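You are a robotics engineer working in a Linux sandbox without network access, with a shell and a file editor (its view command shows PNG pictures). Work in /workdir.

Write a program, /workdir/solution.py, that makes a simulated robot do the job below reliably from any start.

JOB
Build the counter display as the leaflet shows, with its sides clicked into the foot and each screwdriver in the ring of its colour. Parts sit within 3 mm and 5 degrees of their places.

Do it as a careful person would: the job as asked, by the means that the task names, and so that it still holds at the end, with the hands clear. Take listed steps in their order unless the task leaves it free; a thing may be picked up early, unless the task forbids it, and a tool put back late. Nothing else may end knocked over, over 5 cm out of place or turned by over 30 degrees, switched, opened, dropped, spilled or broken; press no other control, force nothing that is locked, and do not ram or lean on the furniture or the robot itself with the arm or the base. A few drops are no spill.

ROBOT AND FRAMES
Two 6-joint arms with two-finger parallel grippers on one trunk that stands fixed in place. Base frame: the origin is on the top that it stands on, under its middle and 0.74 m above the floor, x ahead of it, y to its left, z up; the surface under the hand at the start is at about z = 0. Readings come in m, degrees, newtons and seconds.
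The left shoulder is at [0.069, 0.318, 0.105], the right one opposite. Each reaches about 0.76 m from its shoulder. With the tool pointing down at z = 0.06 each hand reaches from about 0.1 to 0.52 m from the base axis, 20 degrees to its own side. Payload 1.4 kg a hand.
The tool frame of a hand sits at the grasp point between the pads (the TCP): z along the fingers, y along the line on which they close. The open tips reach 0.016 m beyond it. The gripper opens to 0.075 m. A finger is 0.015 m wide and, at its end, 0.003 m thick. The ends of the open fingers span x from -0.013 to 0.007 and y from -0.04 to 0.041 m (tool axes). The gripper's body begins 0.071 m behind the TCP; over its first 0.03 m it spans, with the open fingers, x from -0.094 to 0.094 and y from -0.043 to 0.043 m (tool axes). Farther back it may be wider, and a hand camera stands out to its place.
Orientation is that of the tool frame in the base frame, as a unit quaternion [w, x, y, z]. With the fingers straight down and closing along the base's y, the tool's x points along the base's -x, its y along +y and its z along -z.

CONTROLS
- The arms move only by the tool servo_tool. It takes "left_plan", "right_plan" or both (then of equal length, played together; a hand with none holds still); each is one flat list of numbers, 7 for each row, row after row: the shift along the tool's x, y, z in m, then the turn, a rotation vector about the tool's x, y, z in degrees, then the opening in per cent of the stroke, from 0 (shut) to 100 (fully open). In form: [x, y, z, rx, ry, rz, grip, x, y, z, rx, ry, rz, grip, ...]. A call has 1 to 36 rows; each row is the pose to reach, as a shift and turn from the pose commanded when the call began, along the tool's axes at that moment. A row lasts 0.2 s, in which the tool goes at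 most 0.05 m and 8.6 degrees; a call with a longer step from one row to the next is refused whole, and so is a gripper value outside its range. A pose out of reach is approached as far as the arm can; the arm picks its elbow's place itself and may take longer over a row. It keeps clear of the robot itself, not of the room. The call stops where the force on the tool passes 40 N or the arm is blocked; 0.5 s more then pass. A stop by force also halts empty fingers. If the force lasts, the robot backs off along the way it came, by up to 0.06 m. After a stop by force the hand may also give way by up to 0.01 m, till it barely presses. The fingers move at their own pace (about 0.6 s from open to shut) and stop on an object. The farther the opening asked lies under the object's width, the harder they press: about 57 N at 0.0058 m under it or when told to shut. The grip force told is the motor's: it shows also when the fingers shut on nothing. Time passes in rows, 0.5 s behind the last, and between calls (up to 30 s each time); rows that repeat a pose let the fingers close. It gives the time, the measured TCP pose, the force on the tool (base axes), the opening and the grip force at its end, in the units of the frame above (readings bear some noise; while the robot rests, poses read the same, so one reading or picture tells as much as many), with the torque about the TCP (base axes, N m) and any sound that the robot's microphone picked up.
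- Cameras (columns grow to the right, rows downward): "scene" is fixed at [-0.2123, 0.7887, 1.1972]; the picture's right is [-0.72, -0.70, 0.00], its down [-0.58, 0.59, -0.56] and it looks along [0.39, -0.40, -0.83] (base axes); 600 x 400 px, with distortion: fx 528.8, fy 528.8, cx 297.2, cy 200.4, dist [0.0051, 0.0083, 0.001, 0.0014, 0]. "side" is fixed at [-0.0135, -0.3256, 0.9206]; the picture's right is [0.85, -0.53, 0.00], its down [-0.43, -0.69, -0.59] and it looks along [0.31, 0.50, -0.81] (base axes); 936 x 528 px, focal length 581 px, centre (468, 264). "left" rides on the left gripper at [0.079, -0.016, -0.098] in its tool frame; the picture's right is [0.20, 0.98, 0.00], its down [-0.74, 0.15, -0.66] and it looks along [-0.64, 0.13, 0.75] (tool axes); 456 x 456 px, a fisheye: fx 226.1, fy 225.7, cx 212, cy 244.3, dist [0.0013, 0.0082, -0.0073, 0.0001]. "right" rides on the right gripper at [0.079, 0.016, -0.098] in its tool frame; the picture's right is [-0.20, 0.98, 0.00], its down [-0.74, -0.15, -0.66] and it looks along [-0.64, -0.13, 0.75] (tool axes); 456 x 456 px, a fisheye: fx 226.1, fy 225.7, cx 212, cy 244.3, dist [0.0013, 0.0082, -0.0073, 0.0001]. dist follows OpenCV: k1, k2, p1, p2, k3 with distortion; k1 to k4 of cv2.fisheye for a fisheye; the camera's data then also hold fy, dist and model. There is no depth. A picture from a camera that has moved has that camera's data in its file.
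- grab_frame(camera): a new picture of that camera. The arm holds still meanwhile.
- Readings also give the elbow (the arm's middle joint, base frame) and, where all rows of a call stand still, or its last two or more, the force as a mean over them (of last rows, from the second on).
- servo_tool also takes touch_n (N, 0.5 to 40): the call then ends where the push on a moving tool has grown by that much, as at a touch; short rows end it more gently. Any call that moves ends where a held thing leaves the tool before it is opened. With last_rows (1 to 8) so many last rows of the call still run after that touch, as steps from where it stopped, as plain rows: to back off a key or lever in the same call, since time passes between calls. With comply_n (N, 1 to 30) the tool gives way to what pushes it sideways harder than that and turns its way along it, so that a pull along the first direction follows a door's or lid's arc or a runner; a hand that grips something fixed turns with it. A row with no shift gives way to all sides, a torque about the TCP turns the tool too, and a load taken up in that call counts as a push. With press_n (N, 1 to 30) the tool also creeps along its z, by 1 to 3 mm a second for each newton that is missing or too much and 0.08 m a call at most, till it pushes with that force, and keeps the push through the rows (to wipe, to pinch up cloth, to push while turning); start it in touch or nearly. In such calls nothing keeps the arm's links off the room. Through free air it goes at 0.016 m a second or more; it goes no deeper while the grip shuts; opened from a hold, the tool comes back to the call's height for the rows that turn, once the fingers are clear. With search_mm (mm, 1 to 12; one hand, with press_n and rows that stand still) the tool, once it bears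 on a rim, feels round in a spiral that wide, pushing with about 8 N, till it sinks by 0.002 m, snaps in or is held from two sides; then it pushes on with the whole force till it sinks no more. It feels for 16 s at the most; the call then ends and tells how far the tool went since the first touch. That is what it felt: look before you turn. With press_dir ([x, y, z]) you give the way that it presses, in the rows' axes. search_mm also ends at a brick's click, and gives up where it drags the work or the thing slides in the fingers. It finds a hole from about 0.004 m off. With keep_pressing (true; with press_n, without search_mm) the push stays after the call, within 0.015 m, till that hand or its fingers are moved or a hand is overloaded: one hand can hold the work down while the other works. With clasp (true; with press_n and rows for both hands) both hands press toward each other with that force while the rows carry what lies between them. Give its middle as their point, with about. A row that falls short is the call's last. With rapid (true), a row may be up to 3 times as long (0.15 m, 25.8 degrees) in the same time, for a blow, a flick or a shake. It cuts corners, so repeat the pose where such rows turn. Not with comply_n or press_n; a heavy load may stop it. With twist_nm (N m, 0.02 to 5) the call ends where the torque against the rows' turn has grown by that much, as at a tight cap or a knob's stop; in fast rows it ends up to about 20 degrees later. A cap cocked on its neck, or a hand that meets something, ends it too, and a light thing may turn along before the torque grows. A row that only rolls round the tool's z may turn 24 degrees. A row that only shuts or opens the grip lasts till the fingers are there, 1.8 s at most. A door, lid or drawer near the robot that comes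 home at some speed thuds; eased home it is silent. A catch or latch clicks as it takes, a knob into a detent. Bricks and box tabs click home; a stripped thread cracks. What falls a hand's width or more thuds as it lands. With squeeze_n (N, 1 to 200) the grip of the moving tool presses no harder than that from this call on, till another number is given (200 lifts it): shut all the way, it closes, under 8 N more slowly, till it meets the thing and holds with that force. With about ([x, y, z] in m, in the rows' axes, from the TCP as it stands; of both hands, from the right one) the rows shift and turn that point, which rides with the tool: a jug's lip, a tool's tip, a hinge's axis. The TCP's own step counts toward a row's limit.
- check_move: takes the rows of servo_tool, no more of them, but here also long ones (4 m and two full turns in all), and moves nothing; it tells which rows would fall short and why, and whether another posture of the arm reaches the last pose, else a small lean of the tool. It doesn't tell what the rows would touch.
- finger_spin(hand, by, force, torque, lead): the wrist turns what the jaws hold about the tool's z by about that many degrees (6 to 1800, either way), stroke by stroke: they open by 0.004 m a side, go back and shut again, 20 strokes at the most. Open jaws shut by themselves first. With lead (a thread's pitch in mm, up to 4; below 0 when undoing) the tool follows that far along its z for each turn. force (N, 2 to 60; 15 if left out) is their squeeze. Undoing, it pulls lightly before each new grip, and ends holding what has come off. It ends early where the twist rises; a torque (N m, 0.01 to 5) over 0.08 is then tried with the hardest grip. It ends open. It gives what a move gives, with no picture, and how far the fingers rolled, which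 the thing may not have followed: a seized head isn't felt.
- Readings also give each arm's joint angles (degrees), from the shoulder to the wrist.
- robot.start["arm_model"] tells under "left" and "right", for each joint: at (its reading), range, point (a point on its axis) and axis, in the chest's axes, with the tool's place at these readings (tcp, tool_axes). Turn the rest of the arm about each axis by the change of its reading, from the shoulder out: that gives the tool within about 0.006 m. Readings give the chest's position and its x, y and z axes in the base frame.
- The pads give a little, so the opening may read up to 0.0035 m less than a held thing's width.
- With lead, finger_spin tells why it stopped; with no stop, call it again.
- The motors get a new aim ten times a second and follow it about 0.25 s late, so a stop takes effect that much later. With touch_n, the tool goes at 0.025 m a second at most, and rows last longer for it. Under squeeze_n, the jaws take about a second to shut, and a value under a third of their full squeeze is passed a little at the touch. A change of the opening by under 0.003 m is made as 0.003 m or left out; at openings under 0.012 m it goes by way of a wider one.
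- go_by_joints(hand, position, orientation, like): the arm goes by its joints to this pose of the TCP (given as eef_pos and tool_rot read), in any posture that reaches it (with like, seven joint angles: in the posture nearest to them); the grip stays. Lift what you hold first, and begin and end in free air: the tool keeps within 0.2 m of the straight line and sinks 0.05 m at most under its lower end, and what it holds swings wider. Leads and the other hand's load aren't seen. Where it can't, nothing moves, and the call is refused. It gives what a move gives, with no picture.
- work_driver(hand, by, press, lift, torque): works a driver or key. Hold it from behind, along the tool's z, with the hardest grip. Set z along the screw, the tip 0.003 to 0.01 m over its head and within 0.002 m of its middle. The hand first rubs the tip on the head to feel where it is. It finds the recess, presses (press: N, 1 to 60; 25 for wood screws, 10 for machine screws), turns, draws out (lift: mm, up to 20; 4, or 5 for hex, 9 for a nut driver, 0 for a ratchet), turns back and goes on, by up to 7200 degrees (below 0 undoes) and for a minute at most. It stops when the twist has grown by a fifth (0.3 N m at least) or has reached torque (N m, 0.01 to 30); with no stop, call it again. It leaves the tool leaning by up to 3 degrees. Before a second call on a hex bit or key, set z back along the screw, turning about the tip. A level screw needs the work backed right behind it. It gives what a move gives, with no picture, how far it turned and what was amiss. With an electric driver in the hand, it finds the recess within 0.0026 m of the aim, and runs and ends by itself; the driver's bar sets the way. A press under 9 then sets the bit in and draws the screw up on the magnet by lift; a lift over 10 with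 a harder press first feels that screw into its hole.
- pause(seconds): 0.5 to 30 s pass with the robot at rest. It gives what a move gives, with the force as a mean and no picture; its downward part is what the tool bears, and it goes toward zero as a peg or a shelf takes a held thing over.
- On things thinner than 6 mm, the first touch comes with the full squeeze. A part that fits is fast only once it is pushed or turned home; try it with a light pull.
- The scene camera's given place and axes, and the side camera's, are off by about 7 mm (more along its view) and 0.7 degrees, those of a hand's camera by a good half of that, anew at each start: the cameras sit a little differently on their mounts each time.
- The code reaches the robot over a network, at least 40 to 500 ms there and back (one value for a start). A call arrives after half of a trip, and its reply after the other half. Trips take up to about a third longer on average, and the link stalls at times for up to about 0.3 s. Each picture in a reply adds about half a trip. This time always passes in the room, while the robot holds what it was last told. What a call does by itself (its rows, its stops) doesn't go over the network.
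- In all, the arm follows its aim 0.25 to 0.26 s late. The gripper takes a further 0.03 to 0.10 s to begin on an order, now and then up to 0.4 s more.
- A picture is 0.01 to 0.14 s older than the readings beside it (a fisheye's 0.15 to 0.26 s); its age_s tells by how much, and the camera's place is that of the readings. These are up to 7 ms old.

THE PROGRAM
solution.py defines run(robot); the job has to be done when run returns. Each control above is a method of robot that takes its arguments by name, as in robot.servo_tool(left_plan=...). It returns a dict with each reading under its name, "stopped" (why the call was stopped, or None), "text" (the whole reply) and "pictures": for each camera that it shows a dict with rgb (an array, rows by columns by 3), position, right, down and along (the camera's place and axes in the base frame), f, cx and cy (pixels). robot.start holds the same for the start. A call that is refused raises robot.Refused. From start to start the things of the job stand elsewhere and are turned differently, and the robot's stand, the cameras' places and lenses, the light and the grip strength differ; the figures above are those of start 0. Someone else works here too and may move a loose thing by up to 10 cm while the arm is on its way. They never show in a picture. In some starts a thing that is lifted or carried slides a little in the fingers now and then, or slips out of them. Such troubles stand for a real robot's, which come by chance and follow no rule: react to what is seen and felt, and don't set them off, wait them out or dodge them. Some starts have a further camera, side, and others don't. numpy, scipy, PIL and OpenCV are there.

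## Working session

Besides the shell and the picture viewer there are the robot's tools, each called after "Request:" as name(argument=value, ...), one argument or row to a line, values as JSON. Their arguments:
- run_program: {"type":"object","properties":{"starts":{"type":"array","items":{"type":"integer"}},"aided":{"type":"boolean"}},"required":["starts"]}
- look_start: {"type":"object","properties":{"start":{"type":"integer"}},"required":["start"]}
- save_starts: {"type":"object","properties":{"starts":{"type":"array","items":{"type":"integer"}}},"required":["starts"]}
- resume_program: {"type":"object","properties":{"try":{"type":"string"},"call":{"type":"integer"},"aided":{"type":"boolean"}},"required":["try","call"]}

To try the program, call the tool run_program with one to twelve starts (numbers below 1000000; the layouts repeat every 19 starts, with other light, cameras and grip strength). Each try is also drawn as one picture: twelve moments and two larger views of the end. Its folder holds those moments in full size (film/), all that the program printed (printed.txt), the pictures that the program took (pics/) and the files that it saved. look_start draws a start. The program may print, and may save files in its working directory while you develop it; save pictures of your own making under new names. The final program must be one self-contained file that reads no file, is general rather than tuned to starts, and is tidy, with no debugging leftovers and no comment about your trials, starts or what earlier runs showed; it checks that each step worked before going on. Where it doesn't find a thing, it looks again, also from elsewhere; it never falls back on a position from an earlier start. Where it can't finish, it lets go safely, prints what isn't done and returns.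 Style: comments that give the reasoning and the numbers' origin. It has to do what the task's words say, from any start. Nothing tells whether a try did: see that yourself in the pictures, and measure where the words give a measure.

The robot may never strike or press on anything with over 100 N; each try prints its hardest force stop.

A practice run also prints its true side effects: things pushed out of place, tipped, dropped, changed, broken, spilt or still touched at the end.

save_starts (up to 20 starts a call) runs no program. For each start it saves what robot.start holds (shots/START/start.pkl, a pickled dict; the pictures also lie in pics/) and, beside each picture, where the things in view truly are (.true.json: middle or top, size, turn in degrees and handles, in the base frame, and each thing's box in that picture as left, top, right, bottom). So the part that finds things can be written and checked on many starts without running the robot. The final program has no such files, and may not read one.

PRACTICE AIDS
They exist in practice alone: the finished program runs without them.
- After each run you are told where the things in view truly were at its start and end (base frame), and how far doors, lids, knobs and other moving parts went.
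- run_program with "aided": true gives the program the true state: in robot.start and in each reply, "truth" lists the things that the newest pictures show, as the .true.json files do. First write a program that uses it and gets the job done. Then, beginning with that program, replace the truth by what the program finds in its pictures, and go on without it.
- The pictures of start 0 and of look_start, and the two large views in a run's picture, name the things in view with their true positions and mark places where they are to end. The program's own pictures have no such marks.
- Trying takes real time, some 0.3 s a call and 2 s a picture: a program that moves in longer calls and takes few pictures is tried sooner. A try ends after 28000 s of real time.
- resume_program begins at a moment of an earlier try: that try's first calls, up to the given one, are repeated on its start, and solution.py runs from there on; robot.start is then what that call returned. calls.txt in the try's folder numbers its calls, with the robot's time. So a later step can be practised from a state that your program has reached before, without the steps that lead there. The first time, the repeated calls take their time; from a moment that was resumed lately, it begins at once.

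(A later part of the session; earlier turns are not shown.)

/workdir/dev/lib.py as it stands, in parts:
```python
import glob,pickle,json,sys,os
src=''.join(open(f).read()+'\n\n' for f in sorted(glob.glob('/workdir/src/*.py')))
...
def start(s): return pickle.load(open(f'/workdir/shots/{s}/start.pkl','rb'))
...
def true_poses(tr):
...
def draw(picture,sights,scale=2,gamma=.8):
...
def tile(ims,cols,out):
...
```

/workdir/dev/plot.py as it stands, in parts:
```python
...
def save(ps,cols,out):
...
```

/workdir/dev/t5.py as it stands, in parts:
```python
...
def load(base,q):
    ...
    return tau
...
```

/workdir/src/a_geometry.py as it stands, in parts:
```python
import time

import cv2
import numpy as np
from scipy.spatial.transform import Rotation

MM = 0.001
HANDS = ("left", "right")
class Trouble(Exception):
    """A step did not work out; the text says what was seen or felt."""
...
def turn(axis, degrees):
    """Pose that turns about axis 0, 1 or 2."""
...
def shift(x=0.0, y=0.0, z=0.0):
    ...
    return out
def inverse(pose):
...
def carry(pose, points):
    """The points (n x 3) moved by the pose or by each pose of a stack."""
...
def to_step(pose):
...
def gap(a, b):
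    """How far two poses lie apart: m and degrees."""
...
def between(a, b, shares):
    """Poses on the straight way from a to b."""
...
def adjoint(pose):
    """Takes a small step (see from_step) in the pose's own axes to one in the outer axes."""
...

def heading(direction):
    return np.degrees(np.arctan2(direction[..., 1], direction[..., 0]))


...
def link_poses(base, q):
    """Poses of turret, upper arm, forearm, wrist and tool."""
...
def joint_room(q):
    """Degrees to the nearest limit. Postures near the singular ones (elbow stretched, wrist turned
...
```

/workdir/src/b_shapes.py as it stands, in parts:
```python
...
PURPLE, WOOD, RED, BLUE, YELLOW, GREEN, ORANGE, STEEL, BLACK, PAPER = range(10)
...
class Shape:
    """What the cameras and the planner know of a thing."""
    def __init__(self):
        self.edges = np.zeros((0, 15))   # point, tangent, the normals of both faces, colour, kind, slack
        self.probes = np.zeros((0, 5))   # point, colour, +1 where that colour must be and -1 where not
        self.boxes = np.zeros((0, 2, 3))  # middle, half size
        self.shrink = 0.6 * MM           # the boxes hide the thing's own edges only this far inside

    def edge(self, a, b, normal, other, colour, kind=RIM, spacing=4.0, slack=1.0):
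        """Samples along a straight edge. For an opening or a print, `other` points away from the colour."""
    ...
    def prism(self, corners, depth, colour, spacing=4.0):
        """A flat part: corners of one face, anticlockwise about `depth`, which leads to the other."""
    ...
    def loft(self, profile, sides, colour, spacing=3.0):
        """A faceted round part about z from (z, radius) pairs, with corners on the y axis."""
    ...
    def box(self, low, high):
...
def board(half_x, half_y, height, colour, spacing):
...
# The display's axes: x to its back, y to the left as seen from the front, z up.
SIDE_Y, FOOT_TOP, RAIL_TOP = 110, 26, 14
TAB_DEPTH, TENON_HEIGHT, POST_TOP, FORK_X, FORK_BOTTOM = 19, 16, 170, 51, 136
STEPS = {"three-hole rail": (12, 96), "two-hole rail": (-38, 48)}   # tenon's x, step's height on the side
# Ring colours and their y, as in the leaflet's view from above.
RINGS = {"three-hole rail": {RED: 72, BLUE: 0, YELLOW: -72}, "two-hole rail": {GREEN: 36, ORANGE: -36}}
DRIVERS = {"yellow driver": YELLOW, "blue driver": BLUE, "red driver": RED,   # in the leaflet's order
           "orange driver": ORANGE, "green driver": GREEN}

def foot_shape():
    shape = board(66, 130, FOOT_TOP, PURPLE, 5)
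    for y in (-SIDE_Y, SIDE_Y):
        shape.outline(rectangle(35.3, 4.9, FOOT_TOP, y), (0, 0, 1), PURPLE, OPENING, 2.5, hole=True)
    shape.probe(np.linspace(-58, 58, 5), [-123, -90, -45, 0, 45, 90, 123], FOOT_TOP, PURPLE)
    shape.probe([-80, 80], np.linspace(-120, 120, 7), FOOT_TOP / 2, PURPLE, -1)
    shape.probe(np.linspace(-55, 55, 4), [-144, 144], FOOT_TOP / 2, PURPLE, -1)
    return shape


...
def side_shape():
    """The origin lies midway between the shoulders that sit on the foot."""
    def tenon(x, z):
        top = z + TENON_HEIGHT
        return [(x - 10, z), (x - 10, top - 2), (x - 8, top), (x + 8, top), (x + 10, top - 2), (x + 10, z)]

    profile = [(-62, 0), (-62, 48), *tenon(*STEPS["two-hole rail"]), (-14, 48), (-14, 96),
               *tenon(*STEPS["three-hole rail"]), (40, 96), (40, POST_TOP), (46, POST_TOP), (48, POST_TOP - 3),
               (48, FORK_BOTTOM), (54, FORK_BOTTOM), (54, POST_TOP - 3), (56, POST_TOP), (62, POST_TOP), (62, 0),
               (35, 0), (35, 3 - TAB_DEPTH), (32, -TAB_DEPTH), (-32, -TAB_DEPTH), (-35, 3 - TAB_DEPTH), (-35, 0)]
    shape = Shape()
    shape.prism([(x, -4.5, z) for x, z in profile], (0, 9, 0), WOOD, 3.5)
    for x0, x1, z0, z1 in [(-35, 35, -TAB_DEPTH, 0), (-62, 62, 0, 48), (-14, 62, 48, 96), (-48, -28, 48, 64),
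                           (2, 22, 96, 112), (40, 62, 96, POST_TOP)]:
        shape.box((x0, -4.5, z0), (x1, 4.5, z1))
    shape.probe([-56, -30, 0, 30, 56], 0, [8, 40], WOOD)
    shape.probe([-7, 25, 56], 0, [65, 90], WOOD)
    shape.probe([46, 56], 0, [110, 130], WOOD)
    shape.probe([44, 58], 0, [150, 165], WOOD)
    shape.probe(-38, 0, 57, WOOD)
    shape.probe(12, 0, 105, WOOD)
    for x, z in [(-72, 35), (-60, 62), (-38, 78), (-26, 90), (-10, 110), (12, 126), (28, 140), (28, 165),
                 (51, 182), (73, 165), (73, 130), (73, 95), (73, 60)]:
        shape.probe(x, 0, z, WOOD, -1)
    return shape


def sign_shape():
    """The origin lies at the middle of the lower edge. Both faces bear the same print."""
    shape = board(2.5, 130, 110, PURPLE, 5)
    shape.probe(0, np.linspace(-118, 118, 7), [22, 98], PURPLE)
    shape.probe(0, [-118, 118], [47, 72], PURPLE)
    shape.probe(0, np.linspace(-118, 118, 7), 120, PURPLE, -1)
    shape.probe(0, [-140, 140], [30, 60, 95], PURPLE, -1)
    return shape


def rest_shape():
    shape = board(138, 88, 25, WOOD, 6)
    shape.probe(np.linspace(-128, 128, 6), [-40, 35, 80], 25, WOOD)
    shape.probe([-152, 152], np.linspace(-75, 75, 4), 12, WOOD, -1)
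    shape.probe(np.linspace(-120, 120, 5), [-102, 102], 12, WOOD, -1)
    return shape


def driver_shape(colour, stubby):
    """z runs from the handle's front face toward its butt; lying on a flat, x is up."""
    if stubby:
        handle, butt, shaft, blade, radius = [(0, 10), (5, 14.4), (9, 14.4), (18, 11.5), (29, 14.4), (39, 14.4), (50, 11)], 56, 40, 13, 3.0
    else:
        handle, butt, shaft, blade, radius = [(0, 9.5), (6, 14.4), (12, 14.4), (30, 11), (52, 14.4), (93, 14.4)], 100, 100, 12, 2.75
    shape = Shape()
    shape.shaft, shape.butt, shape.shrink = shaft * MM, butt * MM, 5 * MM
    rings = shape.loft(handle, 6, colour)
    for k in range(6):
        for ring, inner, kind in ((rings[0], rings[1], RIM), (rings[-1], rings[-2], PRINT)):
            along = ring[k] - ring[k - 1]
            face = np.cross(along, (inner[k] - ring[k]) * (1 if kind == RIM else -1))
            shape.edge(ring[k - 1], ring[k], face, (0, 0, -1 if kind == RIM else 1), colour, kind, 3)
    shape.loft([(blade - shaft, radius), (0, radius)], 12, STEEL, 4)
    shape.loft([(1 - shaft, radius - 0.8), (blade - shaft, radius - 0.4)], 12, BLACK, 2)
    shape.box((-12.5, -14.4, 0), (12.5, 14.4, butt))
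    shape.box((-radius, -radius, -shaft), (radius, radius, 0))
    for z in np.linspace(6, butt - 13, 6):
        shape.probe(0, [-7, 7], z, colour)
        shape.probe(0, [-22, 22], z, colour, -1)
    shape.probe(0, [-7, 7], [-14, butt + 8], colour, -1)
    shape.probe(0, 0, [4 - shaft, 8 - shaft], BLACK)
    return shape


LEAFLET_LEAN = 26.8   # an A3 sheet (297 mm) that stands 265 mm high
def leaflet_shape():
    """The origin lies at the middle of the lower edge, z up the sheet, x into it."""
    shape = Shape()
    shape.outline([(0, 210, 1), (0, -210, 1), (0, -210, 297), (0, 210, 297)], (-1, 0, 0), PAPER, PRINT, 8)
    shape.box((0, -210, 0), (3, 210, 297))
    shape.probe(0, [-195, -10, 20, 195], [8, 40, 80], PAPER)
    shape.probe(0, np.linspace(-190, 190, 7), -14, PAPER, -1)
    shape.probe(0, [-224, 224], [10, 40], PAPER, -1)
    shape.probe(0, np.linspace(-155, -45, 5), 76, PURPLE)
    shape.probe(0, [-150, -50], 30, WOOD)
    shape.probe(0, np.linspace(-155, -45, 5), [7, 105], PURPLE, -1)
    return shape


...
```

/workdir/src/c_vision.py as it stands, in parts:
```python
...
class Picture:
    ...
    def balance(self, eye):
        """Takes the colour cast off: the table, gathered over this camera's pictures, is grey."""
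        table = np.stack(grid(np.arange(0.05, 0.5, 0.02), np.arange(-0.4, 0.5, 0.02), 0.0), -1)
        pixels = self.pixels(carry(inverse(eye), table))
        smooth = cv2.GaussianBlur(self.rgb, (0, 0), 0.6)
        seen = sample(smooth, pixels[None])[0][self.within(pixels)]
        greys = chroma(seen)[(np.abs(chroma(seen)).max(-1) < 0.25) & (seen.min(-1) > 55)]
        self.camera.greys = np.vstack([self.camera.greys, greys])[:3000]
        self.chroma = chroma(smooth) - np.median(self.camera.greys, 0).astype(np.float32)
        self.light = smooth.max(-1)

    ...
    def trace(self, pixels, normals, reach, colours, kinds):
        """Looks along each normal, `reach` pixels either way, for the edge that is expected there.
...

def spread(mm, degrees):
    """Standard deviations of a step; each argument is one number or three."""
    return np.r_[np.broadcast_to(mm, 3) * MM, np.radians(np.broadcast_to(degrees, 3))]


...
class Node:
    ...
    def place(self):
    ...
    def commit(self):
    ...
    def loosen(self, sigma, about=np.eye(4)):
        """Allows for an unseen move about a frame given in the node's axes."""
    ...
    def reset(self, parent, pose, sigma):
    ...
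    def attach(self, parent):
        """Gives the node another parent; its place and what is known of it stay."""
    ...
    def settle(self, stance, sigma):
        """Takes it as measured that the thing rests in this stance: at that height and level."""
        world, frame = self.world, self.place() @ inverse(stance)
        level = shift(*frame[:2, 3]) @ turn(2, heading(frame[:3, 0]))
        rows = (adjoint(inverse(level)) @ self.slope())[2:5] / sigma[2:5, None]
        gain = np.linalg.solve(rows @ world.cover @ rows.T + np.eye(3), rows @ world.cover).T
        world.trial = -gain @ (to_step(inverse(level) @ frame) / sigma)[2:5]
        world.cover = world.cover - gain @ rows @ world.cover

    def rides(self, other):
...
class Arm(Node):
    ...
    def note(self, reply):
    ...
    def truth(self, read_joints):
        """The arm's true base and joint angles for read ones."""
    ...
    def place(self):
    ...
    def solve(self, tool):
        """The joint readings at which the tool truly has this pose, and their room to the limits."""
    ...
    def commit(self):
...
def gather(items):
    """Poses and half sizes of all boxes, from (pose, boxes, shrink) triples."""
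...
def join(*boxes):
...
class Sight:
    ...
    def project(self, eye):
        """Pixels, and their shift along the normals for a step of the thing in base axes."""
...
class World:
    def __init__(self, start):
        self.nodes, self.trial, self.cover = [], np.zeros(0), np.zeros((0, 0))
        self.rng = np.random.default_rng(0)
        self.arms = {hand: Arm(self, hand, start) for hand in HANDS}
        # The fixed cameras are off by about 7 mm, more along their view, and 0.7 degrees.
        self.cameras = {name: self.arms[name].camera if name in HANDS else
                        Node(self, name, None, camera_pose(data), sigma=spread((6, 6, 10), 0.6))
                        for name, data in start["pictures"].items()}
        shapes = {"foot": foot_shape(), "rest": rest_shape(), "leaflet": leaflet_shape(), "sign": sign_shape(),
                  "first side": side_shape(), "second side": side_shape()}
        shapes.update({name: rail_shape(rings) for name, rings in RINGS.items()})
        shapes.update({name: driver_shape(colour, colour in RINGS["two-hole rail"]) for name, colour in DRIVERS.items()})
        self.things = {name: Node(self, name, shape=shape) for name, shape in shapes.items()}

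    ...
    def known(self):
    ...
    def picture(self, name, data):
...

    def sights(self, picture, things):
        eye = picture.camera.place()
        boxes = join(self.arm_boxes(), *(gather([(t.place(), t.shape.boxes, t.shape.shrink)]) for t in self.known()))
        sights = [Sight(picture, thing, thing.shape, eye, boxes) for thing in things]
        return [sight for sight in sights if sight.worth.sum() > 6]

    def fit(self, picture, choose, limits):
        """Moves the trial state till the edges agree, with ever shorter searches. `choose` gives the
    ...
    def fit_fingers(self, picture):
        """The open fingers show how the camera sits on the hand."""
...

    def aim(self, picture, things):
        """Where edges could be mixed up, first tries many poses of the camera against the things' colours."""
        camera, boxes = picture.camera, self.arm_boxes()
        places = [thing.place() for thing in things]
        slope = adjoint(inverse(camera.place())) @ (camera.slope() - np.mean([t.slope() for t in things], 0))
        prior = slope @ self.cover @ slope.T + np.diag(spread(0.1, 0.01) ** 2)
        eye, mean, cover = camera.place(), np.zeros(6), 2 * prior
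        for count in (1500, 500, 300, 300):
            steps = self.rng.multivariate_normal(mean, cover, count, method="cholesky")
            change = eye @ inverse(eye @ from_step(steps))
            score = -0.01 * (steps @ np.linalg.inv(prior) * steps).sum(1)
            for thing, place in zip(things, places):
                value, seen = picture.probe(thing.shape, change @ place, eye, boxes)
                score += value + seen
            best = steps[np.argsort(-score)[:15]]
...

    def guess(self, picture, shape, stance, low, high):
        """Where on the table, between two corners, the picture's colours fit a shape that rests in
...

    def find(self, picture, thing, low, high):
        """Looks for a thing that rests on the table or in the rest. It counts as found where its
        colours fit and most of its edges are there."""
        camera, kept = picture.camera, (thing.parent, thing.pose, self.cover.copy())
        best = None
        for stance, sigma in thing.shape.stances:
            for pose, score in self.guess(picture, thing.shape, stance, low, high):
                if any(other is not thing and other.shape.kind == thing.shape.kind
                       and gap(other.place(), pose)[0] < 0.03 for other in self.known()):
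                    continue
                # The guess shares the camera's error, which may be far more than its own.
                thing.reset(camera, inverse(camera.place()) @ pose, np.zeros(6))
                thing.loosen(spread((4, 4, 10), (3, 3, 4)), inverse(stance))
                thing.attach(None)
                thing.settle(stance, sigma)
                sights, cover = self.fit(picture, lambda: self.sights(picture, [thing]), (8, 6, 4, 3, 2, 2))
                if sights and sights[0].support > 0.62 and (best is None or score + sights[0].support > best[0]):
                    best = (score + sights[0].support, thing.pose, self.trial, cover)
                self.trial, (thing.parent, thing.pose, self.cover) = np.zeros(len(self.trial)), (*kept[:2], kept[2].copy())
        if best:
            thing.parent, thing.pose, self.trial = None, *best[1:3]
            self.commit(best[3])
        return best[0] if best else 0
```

```bash
cd /workdir; python3 - <<'E'
s=open('src/c_vision.py').read()
a=s.index('    def find(self, picture')
s=s[:a]+'''    def find(self, picture, thing, low, high):
        """Looks for a thing that rests on the table or in the rest. It counts as found where its
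        colours fit and most of its edges are there."""
        camera, before = picture.camera, self.save()
        best, mark = before, 0
        for stance, sigma in thing.shape.stances:
            for pose, score in self.guess(picture, thing.shape, stance, low, high):
                if any(other is not thing and other.shape is thing.shape and gap(other.place(), pose)[0] < 0.03
                       for other in self.known()):
                    continue
                # The guess shares the camera's error, which may be far more than its own.
                thing.reset(camera, inverse(camera.place()) @ pose, np.zeros(6))
                thing.loosen(spread((5, 5, 10), (3, 3, 4)), inverse(stance))
                thing.settle(stance, sigma)
                sights, cover = self.fit(picture, lambda: self.sights(picture, [thing]), (8, 6, 4, 3, 2, 2))
                self.commit(cover)
                if sights and sights[0].support > 0.62 and score + sights[0].support > mark:
                    best, mark = self.save(), score + sights[0].support
                self.restore(before)
        self.restore(best)
        return mark
'''
s=s.replace('''        world, frame = self.world, self.place() @ inverse(stance)
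''','''        self.attach(None)
        world, frame = self.world, self.place() @ inverse(stance)
''')
s=s.replace('''        world.cover = world.cover - gain @ rows @ world.cover
''','''        world.commit(world.cover - gain @ rows @ world.cover)
''')
s=s.replace('''    def sights(self, picture, things):''','''    def save(self):
        return [dict(vars(node)) for node in self.nodes], self.cover.copy()

    def restore(self, saved):
        for node, fields in zip(self.nodes, saved[0]):
            vars(node).update(fields)
        self.trial, self.cover = np.zeros(len(self.trial)), saved[1].copy()

    def sights(self, picture, things):''')
s=s.replace('''        shapes = {"foot": foot_shape(), "rest": rest_shape(), "leaflet": leaflet_shape(), "sign": sign_shape(),
                  "first side": side_shape(), "second side": side_shape()}
''','''        shapes = {"foot": foot_shape(), "rest": rest_shape(), "leaflet": leaflet_shape(), "sign": sign_shape()}
        shapes.update(dict.fromkeys(("first side", "second side"), side_shape()))
''')
a=s.index('def spread(');b=s.index('SLOP =')
sp=s[a:b];s=s[:a]+s[b:]
open('src/c_vision.py','w').write(s)
g=open('src/a_geometry.py').read()
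g=g.replace('def heading(',sp+'def heading(')
open('src/a_geometry.py','w').write(g)
s=open('src/b_shapes.py').read()
s=s.replace('''        self.shrink = 0.6 * MM           # the boxes hide the thing's own edges only this far inside
''','''        self.shrink = 0.6 * MM           # the boxes hide the thing's own edges only this far inside
        self.stances = [(np.eye(4), spread(0.1, 0.05))]   # how it may rest, and how exactly
''')
s=s.replace('''    shape.prism([(x, -4.5, z) for x, z in profile], (0, 9, 0), WOOD, 3.5)
''','''    shape.stances = [(shift(z=REST_TOP * MM), spread(0.7, (2.5, 0.5, 0)))]   # it can lean in its slot
    shape.prism([(x, -4.5, z) for x, z in profile], (0, 9, 0), WOOD, 3.5)
''')
s=s.replace('''    shape = board(2.5, 130, 110, PURPLE, 5)
''','''    shape = board(2.5, 130, 110, PURPLE, 5)
    shape.stances = [(shift(z=5 * MM), spread(0.7, (0.3, 2.5, 0)))]
''')
s=s.replace('board(138, 88, 25, WOOD, 6)','board(138, 88, REST_TOP, WOOD, 6)').replace('[-40, 35, 80], 25, WOOD','[-40, 35, 80], REST_TOP, WOOD')
s=s.replace('SIDE_Y, FOOT_TOP, RAIL_TOP = 110, 26, 14','SIDE_Y, FOOT_TOP, RAIL_TOP, REST_TOP = 110, 26, 14, 25')
s=s.replace('''    rings = shape.loft(handle, 6, colour)
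''','''    shape.stances = [(shift(z=12.5 * MM) @ turn(1, -90), spread(0.3, (2, 0.5, 0)))]
    rings = shape.loft(handle, 6, colour)
''')
s=s.replace('''    shape.box((0, -210, 0), (3, 210, 297))
''','''    shape.stances = [(turn(1, LEAFLET_LEAN), spread(1, (0.2, 1, 0)))]
    shape.box((0, -210, 0), (3, 210, 297))
''')
open('src/b_shapes.py','w').write(s)
E
cat > dev/t7.py <<'E'
from lib import *
ims=[]
for s0 in map(int,sys.argv[1:]):
    st=start(s0);P=true_poses(truth(s0));w=World(st);t0=time.time();out=[]
    pic=w.picture('scene',st['pictures']['scene'])
    for n in ['foot','three-hole rail','two-hole rail','rest','leaflet','sign','first side','second side',*DRIVERS]:
        t=w.things[n];m=w.find(pic,t,(0.03,-.55),(.65,.85))
        if not m: out.append(n[:6]+' --');continue
        if n in P:
            c=[P[k] for k in P if k[-4:]=='side'] if n[-4:]=='side' else [P[n]]
            d=min((gap(t.place(),p) for p in c),key=lambda x:x[0]);a=d[1] if n not in('foot','rest','sign') else min(d[1],abs(180-d[1]))
            out.append('%s %.1f %d/%d%s'%(n[:6],m,d[0]*1e3,a,' BAD' if d[0]>.045 or a>8 else ''))
        else: out.append('%s %.1f'%(n[:6],m))
    print(s0,'%.0fs'%(time.time()-t0),' | '.join(out),flush=True)
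    ims.append(draw(pic,w.sights(pic,w.known()),1.5))
tile(ims[:6],2,'v/a.png')
E
python3 dev/t7.py 0 1 2 3 4 5
```

```text
0 4s foot 1.6 22/0 | three- 1.7 22/0 | two-ho 1.4 21/0 | rest 1.5 21/0 | leafle 1.5 | sign 1.3 14/1 | first  1.5 16/1 | second -- | yellow -- | blue d -- | red dr -- | orange -- | green  --
1 4s foot 1.7 7/0 | three- 1.6 8/0 | two-ho 1.5 9/0 | rest 1.3 | leafle 1.4 | sign 1.5 13/1 | first  -- | second -- | yellow -- | blue d -- | red dr 1.9 1085/60 BAD | orange -- | green  --
2 5s foot 1.8 1/0 | three- 1.7 9/0 | two-ho 1.5 5/0 | rest 1.2 | leafle -- | sign 1.5 7/0 | first  -- | second -- | yellow 2.0 1057/72 BAD | blue d 1.9 1167/79 BAD | red dr -- | orange -- | green  --
3 5s foot 1.3 7/0 | three- 1.6 9/0 | two-ho 1.7 6/0 | rest -- | leafle 1.5 | sign 1.5 19/1 | first  1.2 106/145 BAD | second -- | yellow -- | blue d -- | red dr -- | orange -- | green  --
4 5s foot 1.2 14/0 | three- 1.7 15/0 | two-ho 1.6 12/0 | rest -- | leafle 1.6 | sign 1.7 18/3 | first  1.6 15/1 | second 1.3 655/113 BAD | yellow -- | blue d -- | red dr -- | orange -- | green  --
5 4s foot 1.8 5/0 | three- 1.7 7/0 | two-ho 1.6 5/0 | rest 1.4 5/0 | leafle 1.4 | sign -- | first  1.7 5/0 | second -- | yellow -- | blue d -- | red dr -- | orange -- | green  --/tmp/sol_all.py:635: RuntimeWarning: divide by zero encountered in divide
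  world.trial = -gain @ (to_step(inverse(level) @ frame) / sigma)[2:5]
/tmp/sol_all.py:635: RuntimeWarning: invalid value encountered in divide
  world.trial = -gain @ (to_step(inverse(level) @ frame) / sigma)[2:5]
```

```bash
cd /workdir; sed -i 's|world.trial = -gain @ (to_step(inverse(level) @ frame) / sigma)\[2:5\]|world.trial = -gain @ (to_step(inverse(level) @ frame)[2:5] / sigma[2:5])|' src/c_vision.py; python3 -c "
import sys;sys.path.insert(0,'dev')
from lib import *
for s in range(38):
    st=start(s);P=true_poses(truth(s));w=World(st)
    print(s,st['left_eef_pos'],st['right_eef_pos'],w.arms['left'].read_joints.round(),w.arms['right'].read_joints.round(),P['sign'][:2,3],st['pictures']['scene']['position'])
" | awk 'NR<=21'
```

```text
0 [0.1895, 0.6313, 0.1104] [0.3985, -0.2963, 0.1191] [62. 21. 82. 75. -0. 62.] [ 0. 27. 73. 82. -0.  1.] [ 0.37 -0.19] [-0.21  0.79  1.2 ]
1 [0.3978, 0.296, 0.1125] [0.3989, -0.2967, 0.1192] [-0. 26. 76. 79.  0. -0.] [ 0. 26. 74. 82. -0.  0.] [0.28 0.01] [-0.46  1.07  0.96]
2 [0.3989, 0.2961, 0.112] [0.398, -0.2962, 0.1193] [-0. 26. 76. 79.  0. -0.] [ 0. 27. 73. 82. -0.  0.] [0.34 0.  ] [-0.28  0.75  0.82]
3 [0.1581, 0.5411, 0.1249] [0.3971, -0.2963, 0.1256] [ 59.   1. 103.  75.  -1.  59.] [ 0. 27. 72. 84. -0.  0.] [ 0.29 -0.16] [-0.32 -0.54  1.12]
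4 [0.1877, 0.6303, 0.1154] [0.3956, -0.2964, 0.1233] [62. 21. 81. 76. -1. 62.] [ 0. 26. 73. 83. -0.  0.] [0.24 0.03] [-0.29 -0.33  0.85]
5 [0.3985, 0.2966, 0.1123] [0.3994, -0.2963, 0.119] [-0. 26. 76. 79.  0. -0.] [ 0. 27. 73. 82. -0.  0.] [ 0.35 -0.19] [-0.12 -0.37  0.89]
6 [0.3985, 0.2963, 0.1122] [0.3991, -0.2967, 0.1184] [-0. 26. 76. 79.  0. -0.] [ 0. 26. 74. 81. -0.  0.] [0.34 0.01] [0.08 1.1  0.67]
7 [0.3969, 0.2964, 0.1117] [0.3981, -0.2967, 0.1183] [-0. 26. 76. 79.  0. -0.] [ 0. 27. 73. 82. -0. -0.] [ 0.33 -0.39] [-0.54  0.85  1.32]
8 [0.3994, 0.2961, 0.1017] [0.3955, -0.2972, 0.1252] [-0. 25. 79. 76.  0. -0.] [ 0. 26. 72. 83. -0.  0.] [0.32 0.03] [-0.27  0.75  0.85]
9 [0.3979, 0.2959, 0.1131] [0.3979, -0.2974, 0.1199] [-0. 26. 76. 80.  0. -0.] [ 0. 27. 73. 82. -0.  0.] [ 0.34 -0.4 ] [ 0.58 -0.51  0.84]
10 [0.1875, 0.6289, 0.1094] [0.3993, -0.297, 0.1193] [62. 21. 83. 75. -1. 62.] [ 0. 26. 74. 81. -0.  0.] [ 0.32 -0.21] [-0.08 -0.34  0.91]
11 [0.3974, 0.2963, 0.1219] [0.3988, -0.2986, 0.1255] [-0. 26. 74. 82.  0. -0.] [ 0. 27. 72. 83.  0.  1.] [ 0.36 -0.39] [-0.39  0.69  1.02]
12 [0.3987, 0.2977, 0.1038] [0.3983, -0.2966, 0.1194] [-0. 25. 78. 77. -0. -1.] [ 0. 27. 73. 82. -0.  0.] [ 0.24 -0.08] [-0.2   0.66  0.91]
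13 [0.188, 0.6304, 0.1117] [0.3991, -0.2967, 0.1193] [62. 21. 82. 75. -1. 62.] [ 0. 26. 74. 81. -0.  1.] [ 0.3 -0.1] [-0.17 -0.4   0.85]
14 [0.3968, 0.2969, 0.123] [0.3988, -0.2968, 0.1235] [-0. 26. 73. 82.  0. -0.] [ 0. 26. 73. 82. -0. -1.] [ 0.31 -0.25] [-0.14  0.78  0.61]
15 [0.1886, 0.6308, 0.1037] [0.3999, -0.2961, 0.1189] [62. 21. 84. 73. -1. 62.] [ 0. 26. 74. 81. -0.  0.] [ 0.33 -0.12] [ 0.03 -0.52  0.86]
16 [0.3978, 0.297, 0.1239] [0.3954, -0.2968, 0.1247] [-0. 26. 73. 82.  0. -1.] [ 0. 26. 73. 83. -0.  0.] [0.37 0.01] [0.41 0.95 0.82]
17 [0.3979, 0.2963, 0.1118] [0.3799, -0.4062, 0.1188] [-0. 25. 76. 79.  0. -0.] [-16.  26.  75.  81.  -0. -16.] [ 0.33 -0.26] [-0.1  -0.5   0.86]
18 [0.3981, 0.2963, 0.1166] [0.3986, -0.2974, 0.1226] [-0. 26. 75. 80.  0. -0.] [ 0. 26. 73. 82. -0. -0.] [ 0.36 -0.39] [-0.42  0.73  0.98]
19 [0.1894, 0.6309, 0.1106] [0.3986, -0.2965, 0.1193] [62. 21. 83. 75. -0. 62.] [ 0. 27. 73. 82. -0.  1.] [ 0.37 -0.19] [-0.11 -0.35  0.86]
20 [0.3976, 0.2961, 0.1123] [0.399, -0.2967, 0.1189] [-0. 26. 76. 79.  0. -0.] [ 0. 27. 73. 82. -0.  0.] [0.28 0.01] [0.08 1.08 0.65]
```

```bash
cd /workdir; python3 - <<'E'
s=open('src/a_geometry.py').read()
s=s.replace('''import time

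import cv2
import numpy as np
from scipy.spatial.transform import Rotation
''','''import cv2
import numpy as np
from scipy.sparse.csgraph import dijkstra
from scipy.spatial.transform import Rotation
''')
open('src/a_geometry.py','w').write(s)
s=open('dev/lib.py').read()
s=s.replace('import glob,pickle','import time,glob,pickle')
open('dev/lib.py','w').write(s)
s=open('src/b_shapes.py').read()
s+='''

def arm_spheres(width):
    """Spheres (middle and radius, m) that fill the upper arm, forearm, wrist and hand."""
    upper = [(0, 0, z, 42) for z in (150, 210, 264)]
    fore = [(40, 0, 40, 38), *((x, 0, 60, 34) for x in (90, 130, 170, 210, 245))]
    wrist = [(0, 0, -40, 30), (0, 0, -74, 32), (45, 0, -74, 32), (75, 0, -74, 32)]
    hand = [(x, y, -77, 17) for x in (-78, -55, -32, -10) for y in (-40, -14, 14, 40)]
    hand += [(-44, 0, z, 30) for z in (-110, -135, -160)] + [(-80, 0, -103, 20)]
    hand += [(x, 0, -126, 13) for x in (0, 20, 40, 60)]
    for side in (-1, 1):
        for z, back, thick in [(13.5, -6, 4), (7, -12, 4.5), (0, -18, 5.2), (-8, -25, 6.6), (-17, -33, 9),
                               (-27, -42, 13), (-39, -53, 18), (-52, -80, 24)]:
            hand += [(x, side * (width / MM + thick) / 2, z, thick / 2)
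                     for x in np.linspace(back + thick / 2, 7.5 - thick / 2, 4)]
    return [np.array(spheres) * MM for spheres in (upper, fore, wrist, hand)]
'''
open('src/b_shapes.py','w').write(s)
E
cat > src/d_planner.py <<'E'
# ---------------------------------------------------------------------------------------------
# Keeping clear of the room
# ---------------------------------------------------------------------------------------------

FAR = 0.03            # clearances beyond this don't matter
TRAVEL_GAP = 0.02     # the arm trails its aim and cuts corners by a centimetre or so
JOINT_REACH = np.array([0.35, 0.4, 0.35, 0.25, 0.17, 0.1]) * np.pi / 180   # m that the hand sweeps per degree


def box_distance(local, half):
    beyond = np.abs(local) - half
    return np.linalg.norm(np.maximum(beyond, 0), axis=-1) + np.minimum(beyond.max(-1), 0)


def fixtures(world):
    """Boxes round the trunk, and over the neighbouring work, which is not looked at: its parts are
    under 80 mm high and its leaflets stand in line with ours."""
    room = Shape()
    room.box((-400, -55, 0), (50, 55, 900))
    room.box((700, -1500, 0), (900, 1500, 900))
    for y in (-300, 300):
        room.box((15, y - 45, 0), (105, y + 45, 140))
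    reach = np.array([carry(thing.place(), thing.shape.boxes[:, 0])[0, 1] for thing in world.known()
                      if thing.parent is None and thing.name not in RINGS] or [0]) / MM
    for near, far, height in ((reach.min() - 100, -1500, 80), (reach.max() + 130, 1500, 40)):
        room.box((130, near, 0), (700, far, height))
        room.box((540, near, 0), (700, far, 280))
    return gather([(np.eye(4), room.boxes, 0)])


class Space:
    """The free room for one arm with the given opening. `load` is a thing and its pose in the hand."""

    def __init__(self, world, arm, width, load=None, ignore=(), others=True, extra=()):
        self.world, self.arm = world, arm
        self.spheres = arm_spheres(width)
        camera = arm.camera.pose @ shift(z=-0.012)
        self.spheres[-1] = np.vstack([self.spheres[-1], [*camera[:3, 3], 0.022]])
        if load:
            skin = carry(load[1], load[0].shape.skin())
            self.spheres[-1] = np.vstack([self.spheres[-1], np.c_[skin, np.full(len(skin), MM)]])
        things = [(t.place(), t.shape.boxes, 0) for t in world.known() if not t.rides(arm) and t not in ignore]
        boxes = [fixtures(world), gather(things + [(pose, thing.shape.boxes, 0) for thing, pose in extra])]
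        for other in world.arms.values():
            if other is not arm and others:
                lens = other.camera.place() @ shift(z=-0.012)
                boxes += [other.boxes(), (lens[None], np.full((1, 3), 0.025))]
        self.poses, self.half = join(*boxes)
        self.local = inverse(self.poses)
        self.bounds = (np.abs(self.poses[:, :3, :3]) @ self.half[..., None])[..., 0] + FAR

    def clearance(self, joints, table=True):
        """The least distance to anything for each posture of a stack."""
        links = self.arm.links(joints)
        parts = [carry(pose, spheres[:, :3]) for pose, spheres in zip(links[1:], self.spheres)]
        points, radii = np.concatenate(parts, 1), np.concatenate(self.spheres)[:, 3]
        out = np.minimum((points[..., 2] - radii).min(1), FAR) if table else np.full(len(joints), FAR)
        for link, middle, half in ((links[1], (0, 0, 0.13), (0.035, 0.04, 0.15)), (links[2], (0.09, 0, 0.05), (0.11, 0.03, 0.04))):
            own = box_distance(carry(inverse(link), parts[-1]) - middle, np.array(half)) - self.spheres[-1][:, 3]
            out = np.minimum(out, own.min(1))
        low, high = (points - radii[:, None]).min(1), (points + radii[:, None]).max(1)
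        middles = self.poses[:, None, :3, 3]
        near = ((low < middles + self.bounds[:, None]) & (high > middles - self.bounds[:, None])).all(-1)
        for k in np.flatnonzero(near.any(1)):
            distance = box_distance(carry(self.local[k], points[near[k]]), self.half[k]) - radii
            out[near[k]] = np.minimum(out[near[k]], distance.min(1))
        return out

    def judge(self, tools, table=True):
        """Joint room (degrees) and clearance (m) for a stack of true tool poses."""
        joints, room = self.arm.solve(tools)
        clear = np.full(len(tools), -1.0)
        if (room > 0).any():
            clear[room > 0] = self.clearance(joints[room > 0], table)
        return room, clear

    def route(self, start, goal):
        """Postures from start to goal with free straight joint moves between them: the shortest way
        through random postures, whose links are only checked once a way wants them."""
        ends, rng = np.array([start, goal]), self.world.rng
        gaps, rooms = self.clearance(ends), joint_room(ends)

        def free(joints):
            away = np.linalg.norm((joints[:, None] - ends) * JOINT_REACH, axis=-1)
            return ((self.clearance(joints) > np.minimum((gaps - 0.002 + 0.12 * away).min(1), TRAVEL_GAP))
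                    & (joint_room(joints) > min(rooms.min() - 1, 3)))

        for count in (0, 150, 500, 1200):
            scatter = rng.normal(size=(count, 6)) * rng.choice([0.15, 0.4, 1], (count, 1)) * [25, 25, 25, 25, 20, 35]
            raised = np.outer(rng.uniform(0, 1, count) ** 2, [0, -35, -5, 0, 0, 0])
            nodes = start + np.outer(np.clip(rng.uniform(-0.4, 1.4, count), 0, 1), goal - start) + scatter + raised
            nodes = np.vstack([ends, nodes[free(nodes)]]) if count else ends
            lengths = np.linalg.norm((nodes[:, None] - nodes) * JOINT_REACH, axis=-1)
            costs, checked = lengths + 2 * lengths ** 2 * (count > 0) + 0.02, set()
            for _ in range(150):
                before = dijkstra(costs, indices=1, return_predecessors=True)[1]
                if before[0] < 0:
                    break
                way = [0]
                while way[-1] != 1:
                    way.append(before[way[-1]])
                for i, j in zip(way, way[1:]):
                    if (i, j) not in checked and not free(np.linspace(nodes[i], nodes[j], int(lengths[i, j] / 0.012) + 3)).all():
                        costs[i, j] = costs[j, i] = 0
                        break
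                    checked.add((i, j))
                else:
                    return nodes[way]
        raise Trouble(f"no free way for the {self.arm.name} arm")
E
cat > src/e_robot.py <<'E'
# ---------------------------------------------------------------------------------------------
# Moving and looking
# ---------------------------------------------------------------------------------------------

STROKE = 0.075
PARK = {"left": np.array([70.0, -35, 105, 55, 0, 0]), "right": np.array([-45.0, -35, 105, 55, 0, 0])}


class Worker:
    def __init__(self, robot):
        self.robot, self.world = robot, World(robot.start)
        self.things, self.arms = self.world.things, self.world.arms
        self.grips = dict.fromkeys(HANDS, 100.0)
        self.reply = robot.start

    def play(self, arm, reads, grip=None, **options):
        """Sends poses, given as they would be read. They go out as steps from the present reading,
        so the arm's standing offset from its aim carries over. Gives why it stopped, if it did."""
        origin = arm.read
        if grip is not None:
            self.grips[arm.name] = float(np.clip(100 * grip / STROKE, 0, 100))
        for k in range(0, len(reads), 26):   # so few rows never turn by half a turn
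            steps = to_step(inverse(origin) @ np.array(reads[k:k + 26]))
            rows = np.c_[steps[:, :3], np.degrees(steps[:, 3:]), np.full(len(steps), self.grips[arm.name])]
            self.reply = self.robot.servo_tool(**{arm.name + "_plan": rows.ravel().tolist()}, **options)
            for each in self.arms.values():
                each.note(self.reply)
            if self.reply["stopped"]:
                return self.reply["stopped"]
            origin = reads[k + len(steps) - 1]
        return None

    def reading_for(self, arm, tool):
        return link_poses(arm.base, arm.solve(tool)[0])[-1]

    def line(self, arm, tool, pace=0.012, settle=2):
        """Readings on the straight way to a true pose. The last is repeated, as the arm follows late."""
        goal = self.reading_for(arm, tool)
        far, turned = gap(arm.read, goal)
        count = int(max(far, turned * 0.003) / pace) + 1
        return [*between(arm.read, goal, np.arange(1, count + 1) / count), *[goal] * settle]

    def move(self, arm, tool, tolerance=0.002, grip=None, pace=0.012):
        """Goes straight to a true pose, then works off what friction left over."""
        if arm.solve(tool)[1] < 0:
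            raise Trouble(f"out of the {arm.name} arm's reach")
        for _ in range(6):
            stopped = self.play(arm, self.line(arm, tool, pace), grip)
            if stopped:
                raise Trouble(f"the {arm.name} arm was stopped: {stopped}")
            far, turned = gap(arm.place(), tool)
            if max(far, turned * 0.003) < tolerance:
                break

    def held(self, arm):
        return next((thing for thing in self.world.known() if thing.parent is arm), None)

    def space(self, arm, **options):
        thing = self.held(arm)
        return Space(self.world, arm, arm.width, thing and (thing, thing.pose), **options)

    def travel(self, arm, joints, grip=None):
        """Goes to a posture by a free way."""
        way, reads = self.space(arm).route(arm.read_joints, joints), []
        for a, b in zip(way, way[1:]):
            poses = link_poses(arm.base, np.linspace(a, b, 20))[-1]
            far, turned = gap(poses[:-1], poses[1:])
            count = int(19 * max(far.max() / 0.036, turned.max() / 6.5) * np.pi / 2) + 1
            shares = (1 - np.cos(np.pi * np.arange(1, count + 1) / count)) / 2   # eases in and out
            reads += list(link_poses(arm.base, a + np.outer(shares, b - a))[-1])
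        stopped = self.play(arm, reads + reads[-1:] * 2, grip)
        if stopped or gap(arm.read, reads[-1])[0] > 0.03:
            raise Trouble(f"the {arm.name} arm did not get where it was sent: {stopped}")

    def grip(self, arm, width, **options):
        self.play(arm, [arm.read] * 2, width, **options)

    def snap(self, name):
        return self.world.picture(name, self.robot.grab_frame(camera=name)["pictures"][name])

    def look(self, name, picture=None):
        """Fits a new picture. Gives the sights by thing; those that it doesn't bear out change nothing."""
        world, picture = self.world, picture or self.snap(name)
        things, doubted, aimed = world.known(), {}, False
        for thing in things:
            if thing.parent in self.arms.values():
                thing.loosen(spread(0.3, 0.3), inverse(thing.pose))
        while True:
            standing = [s.thing for s in world.sights(picture, things) if not s.thing.rides(picture.camera.parent)]
            if standing and (aimed or world.blur(picture, standing) > 4):
                world.aim(picture, standing)
            sights, cover = world.fit(picture, lambda: world.sights(picture, things), (10, 7, 5, 3, 2, 2))
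            weak = [sight for sight in sights if sight.support < 0.45]
            if not weak:
                world.commit(cover)
                break
            world.trial = np.zeros(len(world.trial))
            if not aimed and len(weak) > 0.5 * len(sights):
                aimed = True
                continue
            doubted.update({sight.thing: sight for sight in weak})
            things = [thing for thing in things if thing not in doubted]
        return picture, {**doubted, **{sight.thing: sight for sight in sights}}

    def rise(self, arm):
        """Straight up from the start, till the hand is above everything. That high, the wrist only
        reaches with the fingers tilted outward."""
        tool, yaw = arm.place(), turn(2, arm.read_joints[0])
        goal = shift(*tool[:2, 3], 0.29) @ yaw @ turn(1, -36) @ inverse(shift(*tool[:3, 3]) @ yaw) @ tool
        self.move(arm, goal, 0.02, pace=0.02)

    def search(self, picture, things, middle=None, reach=0.6):
        """Looks for those of the things that the picture may show, each near a likely place."""
        for thing in things:
            low, high = np.array([0.0, -0.65]), np.array([0.62, 0.9])
            anchor = self.things["rest" if thing.name in IN_REST else "foot"]
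            if middle is None and anchor.pose is not None:
                spot, far = anchor.place()[:2, 3], 0.15 if thing.name in IN_REST else reach
                low, high = np.maximum(low, spot - far), np.minimum(high, spot + far)
            elif middle is not None:
                low, high = middle[:2] - reach, middle[:2] + reach
            elif thing.name != "foot":
                continue
            self.world.find(picture, thing, low, high)

    def missing(self):
        return [thing for thing in self.things.values() if thing.pose is None]

    def survey(self):
        """Finds all parts. The sweeps, with the wrists turned this way and that, also show the arms' errors."""
        for hand in HANDS:
            self.world.fit_fingers(self.world.picture(hand, self.robot.start["pictures"][hand]))
            self.rise(self.arms[hand])
        sweeps = {"left": [(10, -25, 95, 75, 0, 0), (-25, -15, 85, 78, -20, -45), (-55, -20, 90, 75, 15, 10),
                           (25, 0, 70, 78, 25, 50), (55, -25, 95, 80, -15, 30)],
                  "right": [(10, -25, 95, 75, 0, 0), (35, -15, 85, 78, 20, 45), (55, 0, 70, 75, -20, -20)]}
        for hand in HANDS:
            self.play_joints(self.arms[hand], PARK[hand])
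        for name in self.world.cameras:
            if name not in HANDS:
                picture, _ = self.look(name)
                self.search(picture, [thing for thing in self.missing() if thing.name not in DRIVERS])
        for hand in HANDS:
            for joints in sweeps[hand]:
                self.play_joints(self.arms[hand], np.array(joints, float))
                picture = self.snap(hand)
                self.world.fit_fingers(picture)
                _, sights = self.look(hand, picture)
                self.search(picture, self.missing() + [t for t, sight in sights.items() if sight.support < 0.45])
            self.play_joints(self.arms[hand], PARK[hand])

    def play_joints(self, arm, joints):
        self.travel(arm, joints)
E
python3 - <<'E'
s=open('/workdir/src/c_vision.py').read()
s=s.replace('''    def aim(self, picture, things):''','''    def blur(self, picture, things):
        """By about how many pixels the things as a whole may be off in the picture."""
        eye = picture.camera.place()
        middle = np.mean([thing.place()[:3, 3] for thing in things], 0)
        slope = adjoint(shift(*-middle)) @ (np.mean([thing.slope() for thing in things], 0) - picture.camera.slope())
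        off = np.sqrt(np.trace(slope[:3] @ self.cover @ slope[:3].T))
        return picture.data["f"] * off / max(np.linalg.norm(middle - eye[:3, 3]), 0.2)

    def aim(self, picture, things):''')
open('/workdir/src/c_vision.py','w').write(s)
s=open('/workdir/src/b_shapes.py').read()
s=s.replace('''

def foot_shape''','''IN_REST = ("sign", "first side", "second side")


def foot_shape''',1)
open('/workdir/src/b_shapes.py','w').write(s)
s=open('/workdir/src/d_planner.py').read()
s=s.replace('''        boxes = [fixtures(world), gather(things + [(pose, thing.shape.boxes, 0) for thing, pose in extra])]
''','''        things += [(pose, thing.shape.boxes, 0) for thing, pose in extra]
        boxes = [fixtures(world), *(gather([thing]) for thing in things)]
''')
open('/workdir/src/d_planner.py','w').write(s)
E
cat > dev/debug.py <<'E'


# ---- development only ----
import pickle, time, sys
np.set_printoptions(precision=2, suppress=True, linewidth=200)
LOG = []
def mmdeg(T): return to_step(T) * [1e3, 1e3, 1e3, 57.3, 57.3, 57.3]
def draw(picture, sights, scale=2, gamma=.8):
    im = (255 * (picture.data['rgb'] / 255.) ** gamma).astype('uint8')[..., ::-1]
    im = cv2.resize(im, None, fx=scale, fy=scale, interpolation=cv2.INTER_CUBIC)
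    eye = picture.camera.place()
    for s in sights:
        px, _ = s.project(eye)
        ok = (np.abs(((s.found - px) * s.normals).sum(1)) < 1.2) & (s.clear > .2)
        for p, o in zip(px, ok):
            q = ((p + .5) * scale - 1).round().astype(int)
            if 0 <= q[0] < im.shape[1] - 1 and 0 <= q[1] < im.shape[0] - 1: im[q[1]:q[1] + 2, q[0]:q[0] + 2] = (0, 255, 0) if o else (0, 0, 255)
    return im
def short(n): return n.replace('-hole rail', '').replace(' driver', '').replace(' side', '')
_look, _snap, _play = Worker.look, Worker.snap, Worker.play
COUNT = [0, 0]
def snap(self, name):
    COUNT[1] += 1
    return _snap(self, name)
def look(self, name, picture=None):
    picture = picture or self.snap(name)
    before = picture.camera.place(); saved = self.world.save()
    out = _look(self, name, picture)
    COUNT[0] += 1
    print(f'  look {COUNT[0]} {name} c{COUNT[1]} t{self.reply["time"]:.0f}', mmdeg(inverse(before) @ picture.camera.place()).round(1),
          ' '.join(f'{short(t.name)}:{s.support:.2f}/{s.worth.sum():.0f}' for t, s in out[1].items()), flush=True)
    if SAVE:
        cv2.imwrite(f'look{COUNT[0]:03d}.jpg', draw(picture, out[1].values()), [cv2.IMWRITE_JPEG_QUALITY, 88])
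        plain = ([{k: (('node', self.world.nodes.index(v)) if isinstance(v, Node) else v) for k, v in d.items() if k not in ('world', 'shape')} for d in saved[0]], saved[1].astype('float32'))
        pickle.dump((name, picture.data, plain), open(f'look{COUNT[0]:03d}.pkl', 'wb'))
    return out
def play(self, arm, reads, grip=None, **o):
    COUNT[1] += (len(reads) + 25) // 26
    out = _play(self, arm, reads, grip, **o)
    if out or o: print('   play', COUNT[1], o, '->', out, 'F', self.reply[arm.name + '_force'], 'w', arm.width, [l for l in self.reply['text'].split('\n') if not l.startswith(('left_', 'right_', 'time', 'chest'))])
    return out
Worker.look, Worker.snap, Worker.play = look, snap, play
SAVE = True
def show(self):
    for t in self.things.values():
        if t.pose is None: print('  ', t.name, 'MISSING'); continue
        p = t.place(); J = adjoint(inverse(p)) @ t.slope(); sd = np.sqrt(np.diag(J @ self.world.cover @ J.T)) * [1e3, 1e3, 1e3, 57, 57, 57]
        print('  ', short(t.name), (p[:3, 3] * 1e3).round(0), round(float(heading(-p[:3, 2] if t.name in DRIVERS else p[:3, 0]))), sd.round(1))
    for a in self.arms.values(): print('  ', a.name, np.degrees(a.errors[:12]), a.errors[12:] * [1e3, 1e3, 1e3, 57, 57, 57], mmdeg(inverse(a.told_mount) @ a.camera.pose))
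def checkpoint(self, name):
    saved = self.world.save()
    plain = ([{k: (('node', self.world.nodes.index(v)) if isinstance(v, Node) else v) for k, v in d.items() if k not in ('world', 'shape')} for d in saved[0]], saved[1])
    pickle.dump((plain, self.grips), open(name + '.ck', 'wb')); print('checkpoint', name, 'call', COUNT[1], 'time', self.reply['time'])
def revive(world, plain):
    world.restore(([{k: (world.nodes[v[1]] if isinstance(v, tuple) and v[0] == 'node' else v) for k, v in d.items()} for d in plain[0]], plain[1].astype(float)))
def resume(cls, robot, path, start):
    class R: pass
    r = R(); r.start = pickle.load(open(f'/workdir/shots/{start}/start.pkl', 'rb'))
    self = cls(r); self.robot = robot
    plain, self.grips = pickle.load(open(path, 'rb')); revive(self.world, plain)
    return self
E
cat > dev/build.sh <<'E'
#!/bin/bash
# usage: build.sh [main.py]  -> solution.py with debug hooks; no argument: final
cd /workdir
python3 - "$@" <<'P'
import glob,sys
s='\n\n'.join(open(f).read() for f in sorted(glob.glob('src/*.py')))
if len(sys.argv)>1: s+=open('dev/debug.py').read()+'\n'+open(sys.argv[1]).read()
compile(s,'solution.py','exec');open('solution.py','w').write(s)
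P
E
chmod +x dev/build.sh
cat > dev/x1.py <<'E'
def run(robot):
    w=Worker(robot);t0=time.process_time()
    try: w.survey()
    finally: show(w);print('cpu',time.process_time()-t0)
    checkpoint(w,'survey')
E
dev/build.sh dev/x1.py; python3 -c "
import sys;sys.path.insert(0,'dev')
from lib import *
b=shift(.06,.3,.1051)
for q in [PARK['left'],(10, -25, 95, 75, 0, 0), (-25, -15, 85, 78, -20, -45), (-55, -20, 90, 75, 15, 10),(25, 0, 70, 78, 25, 50), (55, -25, 95, 80, -15, 30)]: print(link_poses(b,np.array(q,float))[-1][:3,3],joint_room(np.array(q,float)))
"
```

```text
[0.15 0.53 0.29] 14.668966672114983
[0.28 0.34 0.26] 13.0
[0.31 0.21 0.28] 10.0
[0.17 0.08 0.27] 13.0
[0.38 0.4  0.29] 10.0
[0.12 0.5  0.27] 8.0
```

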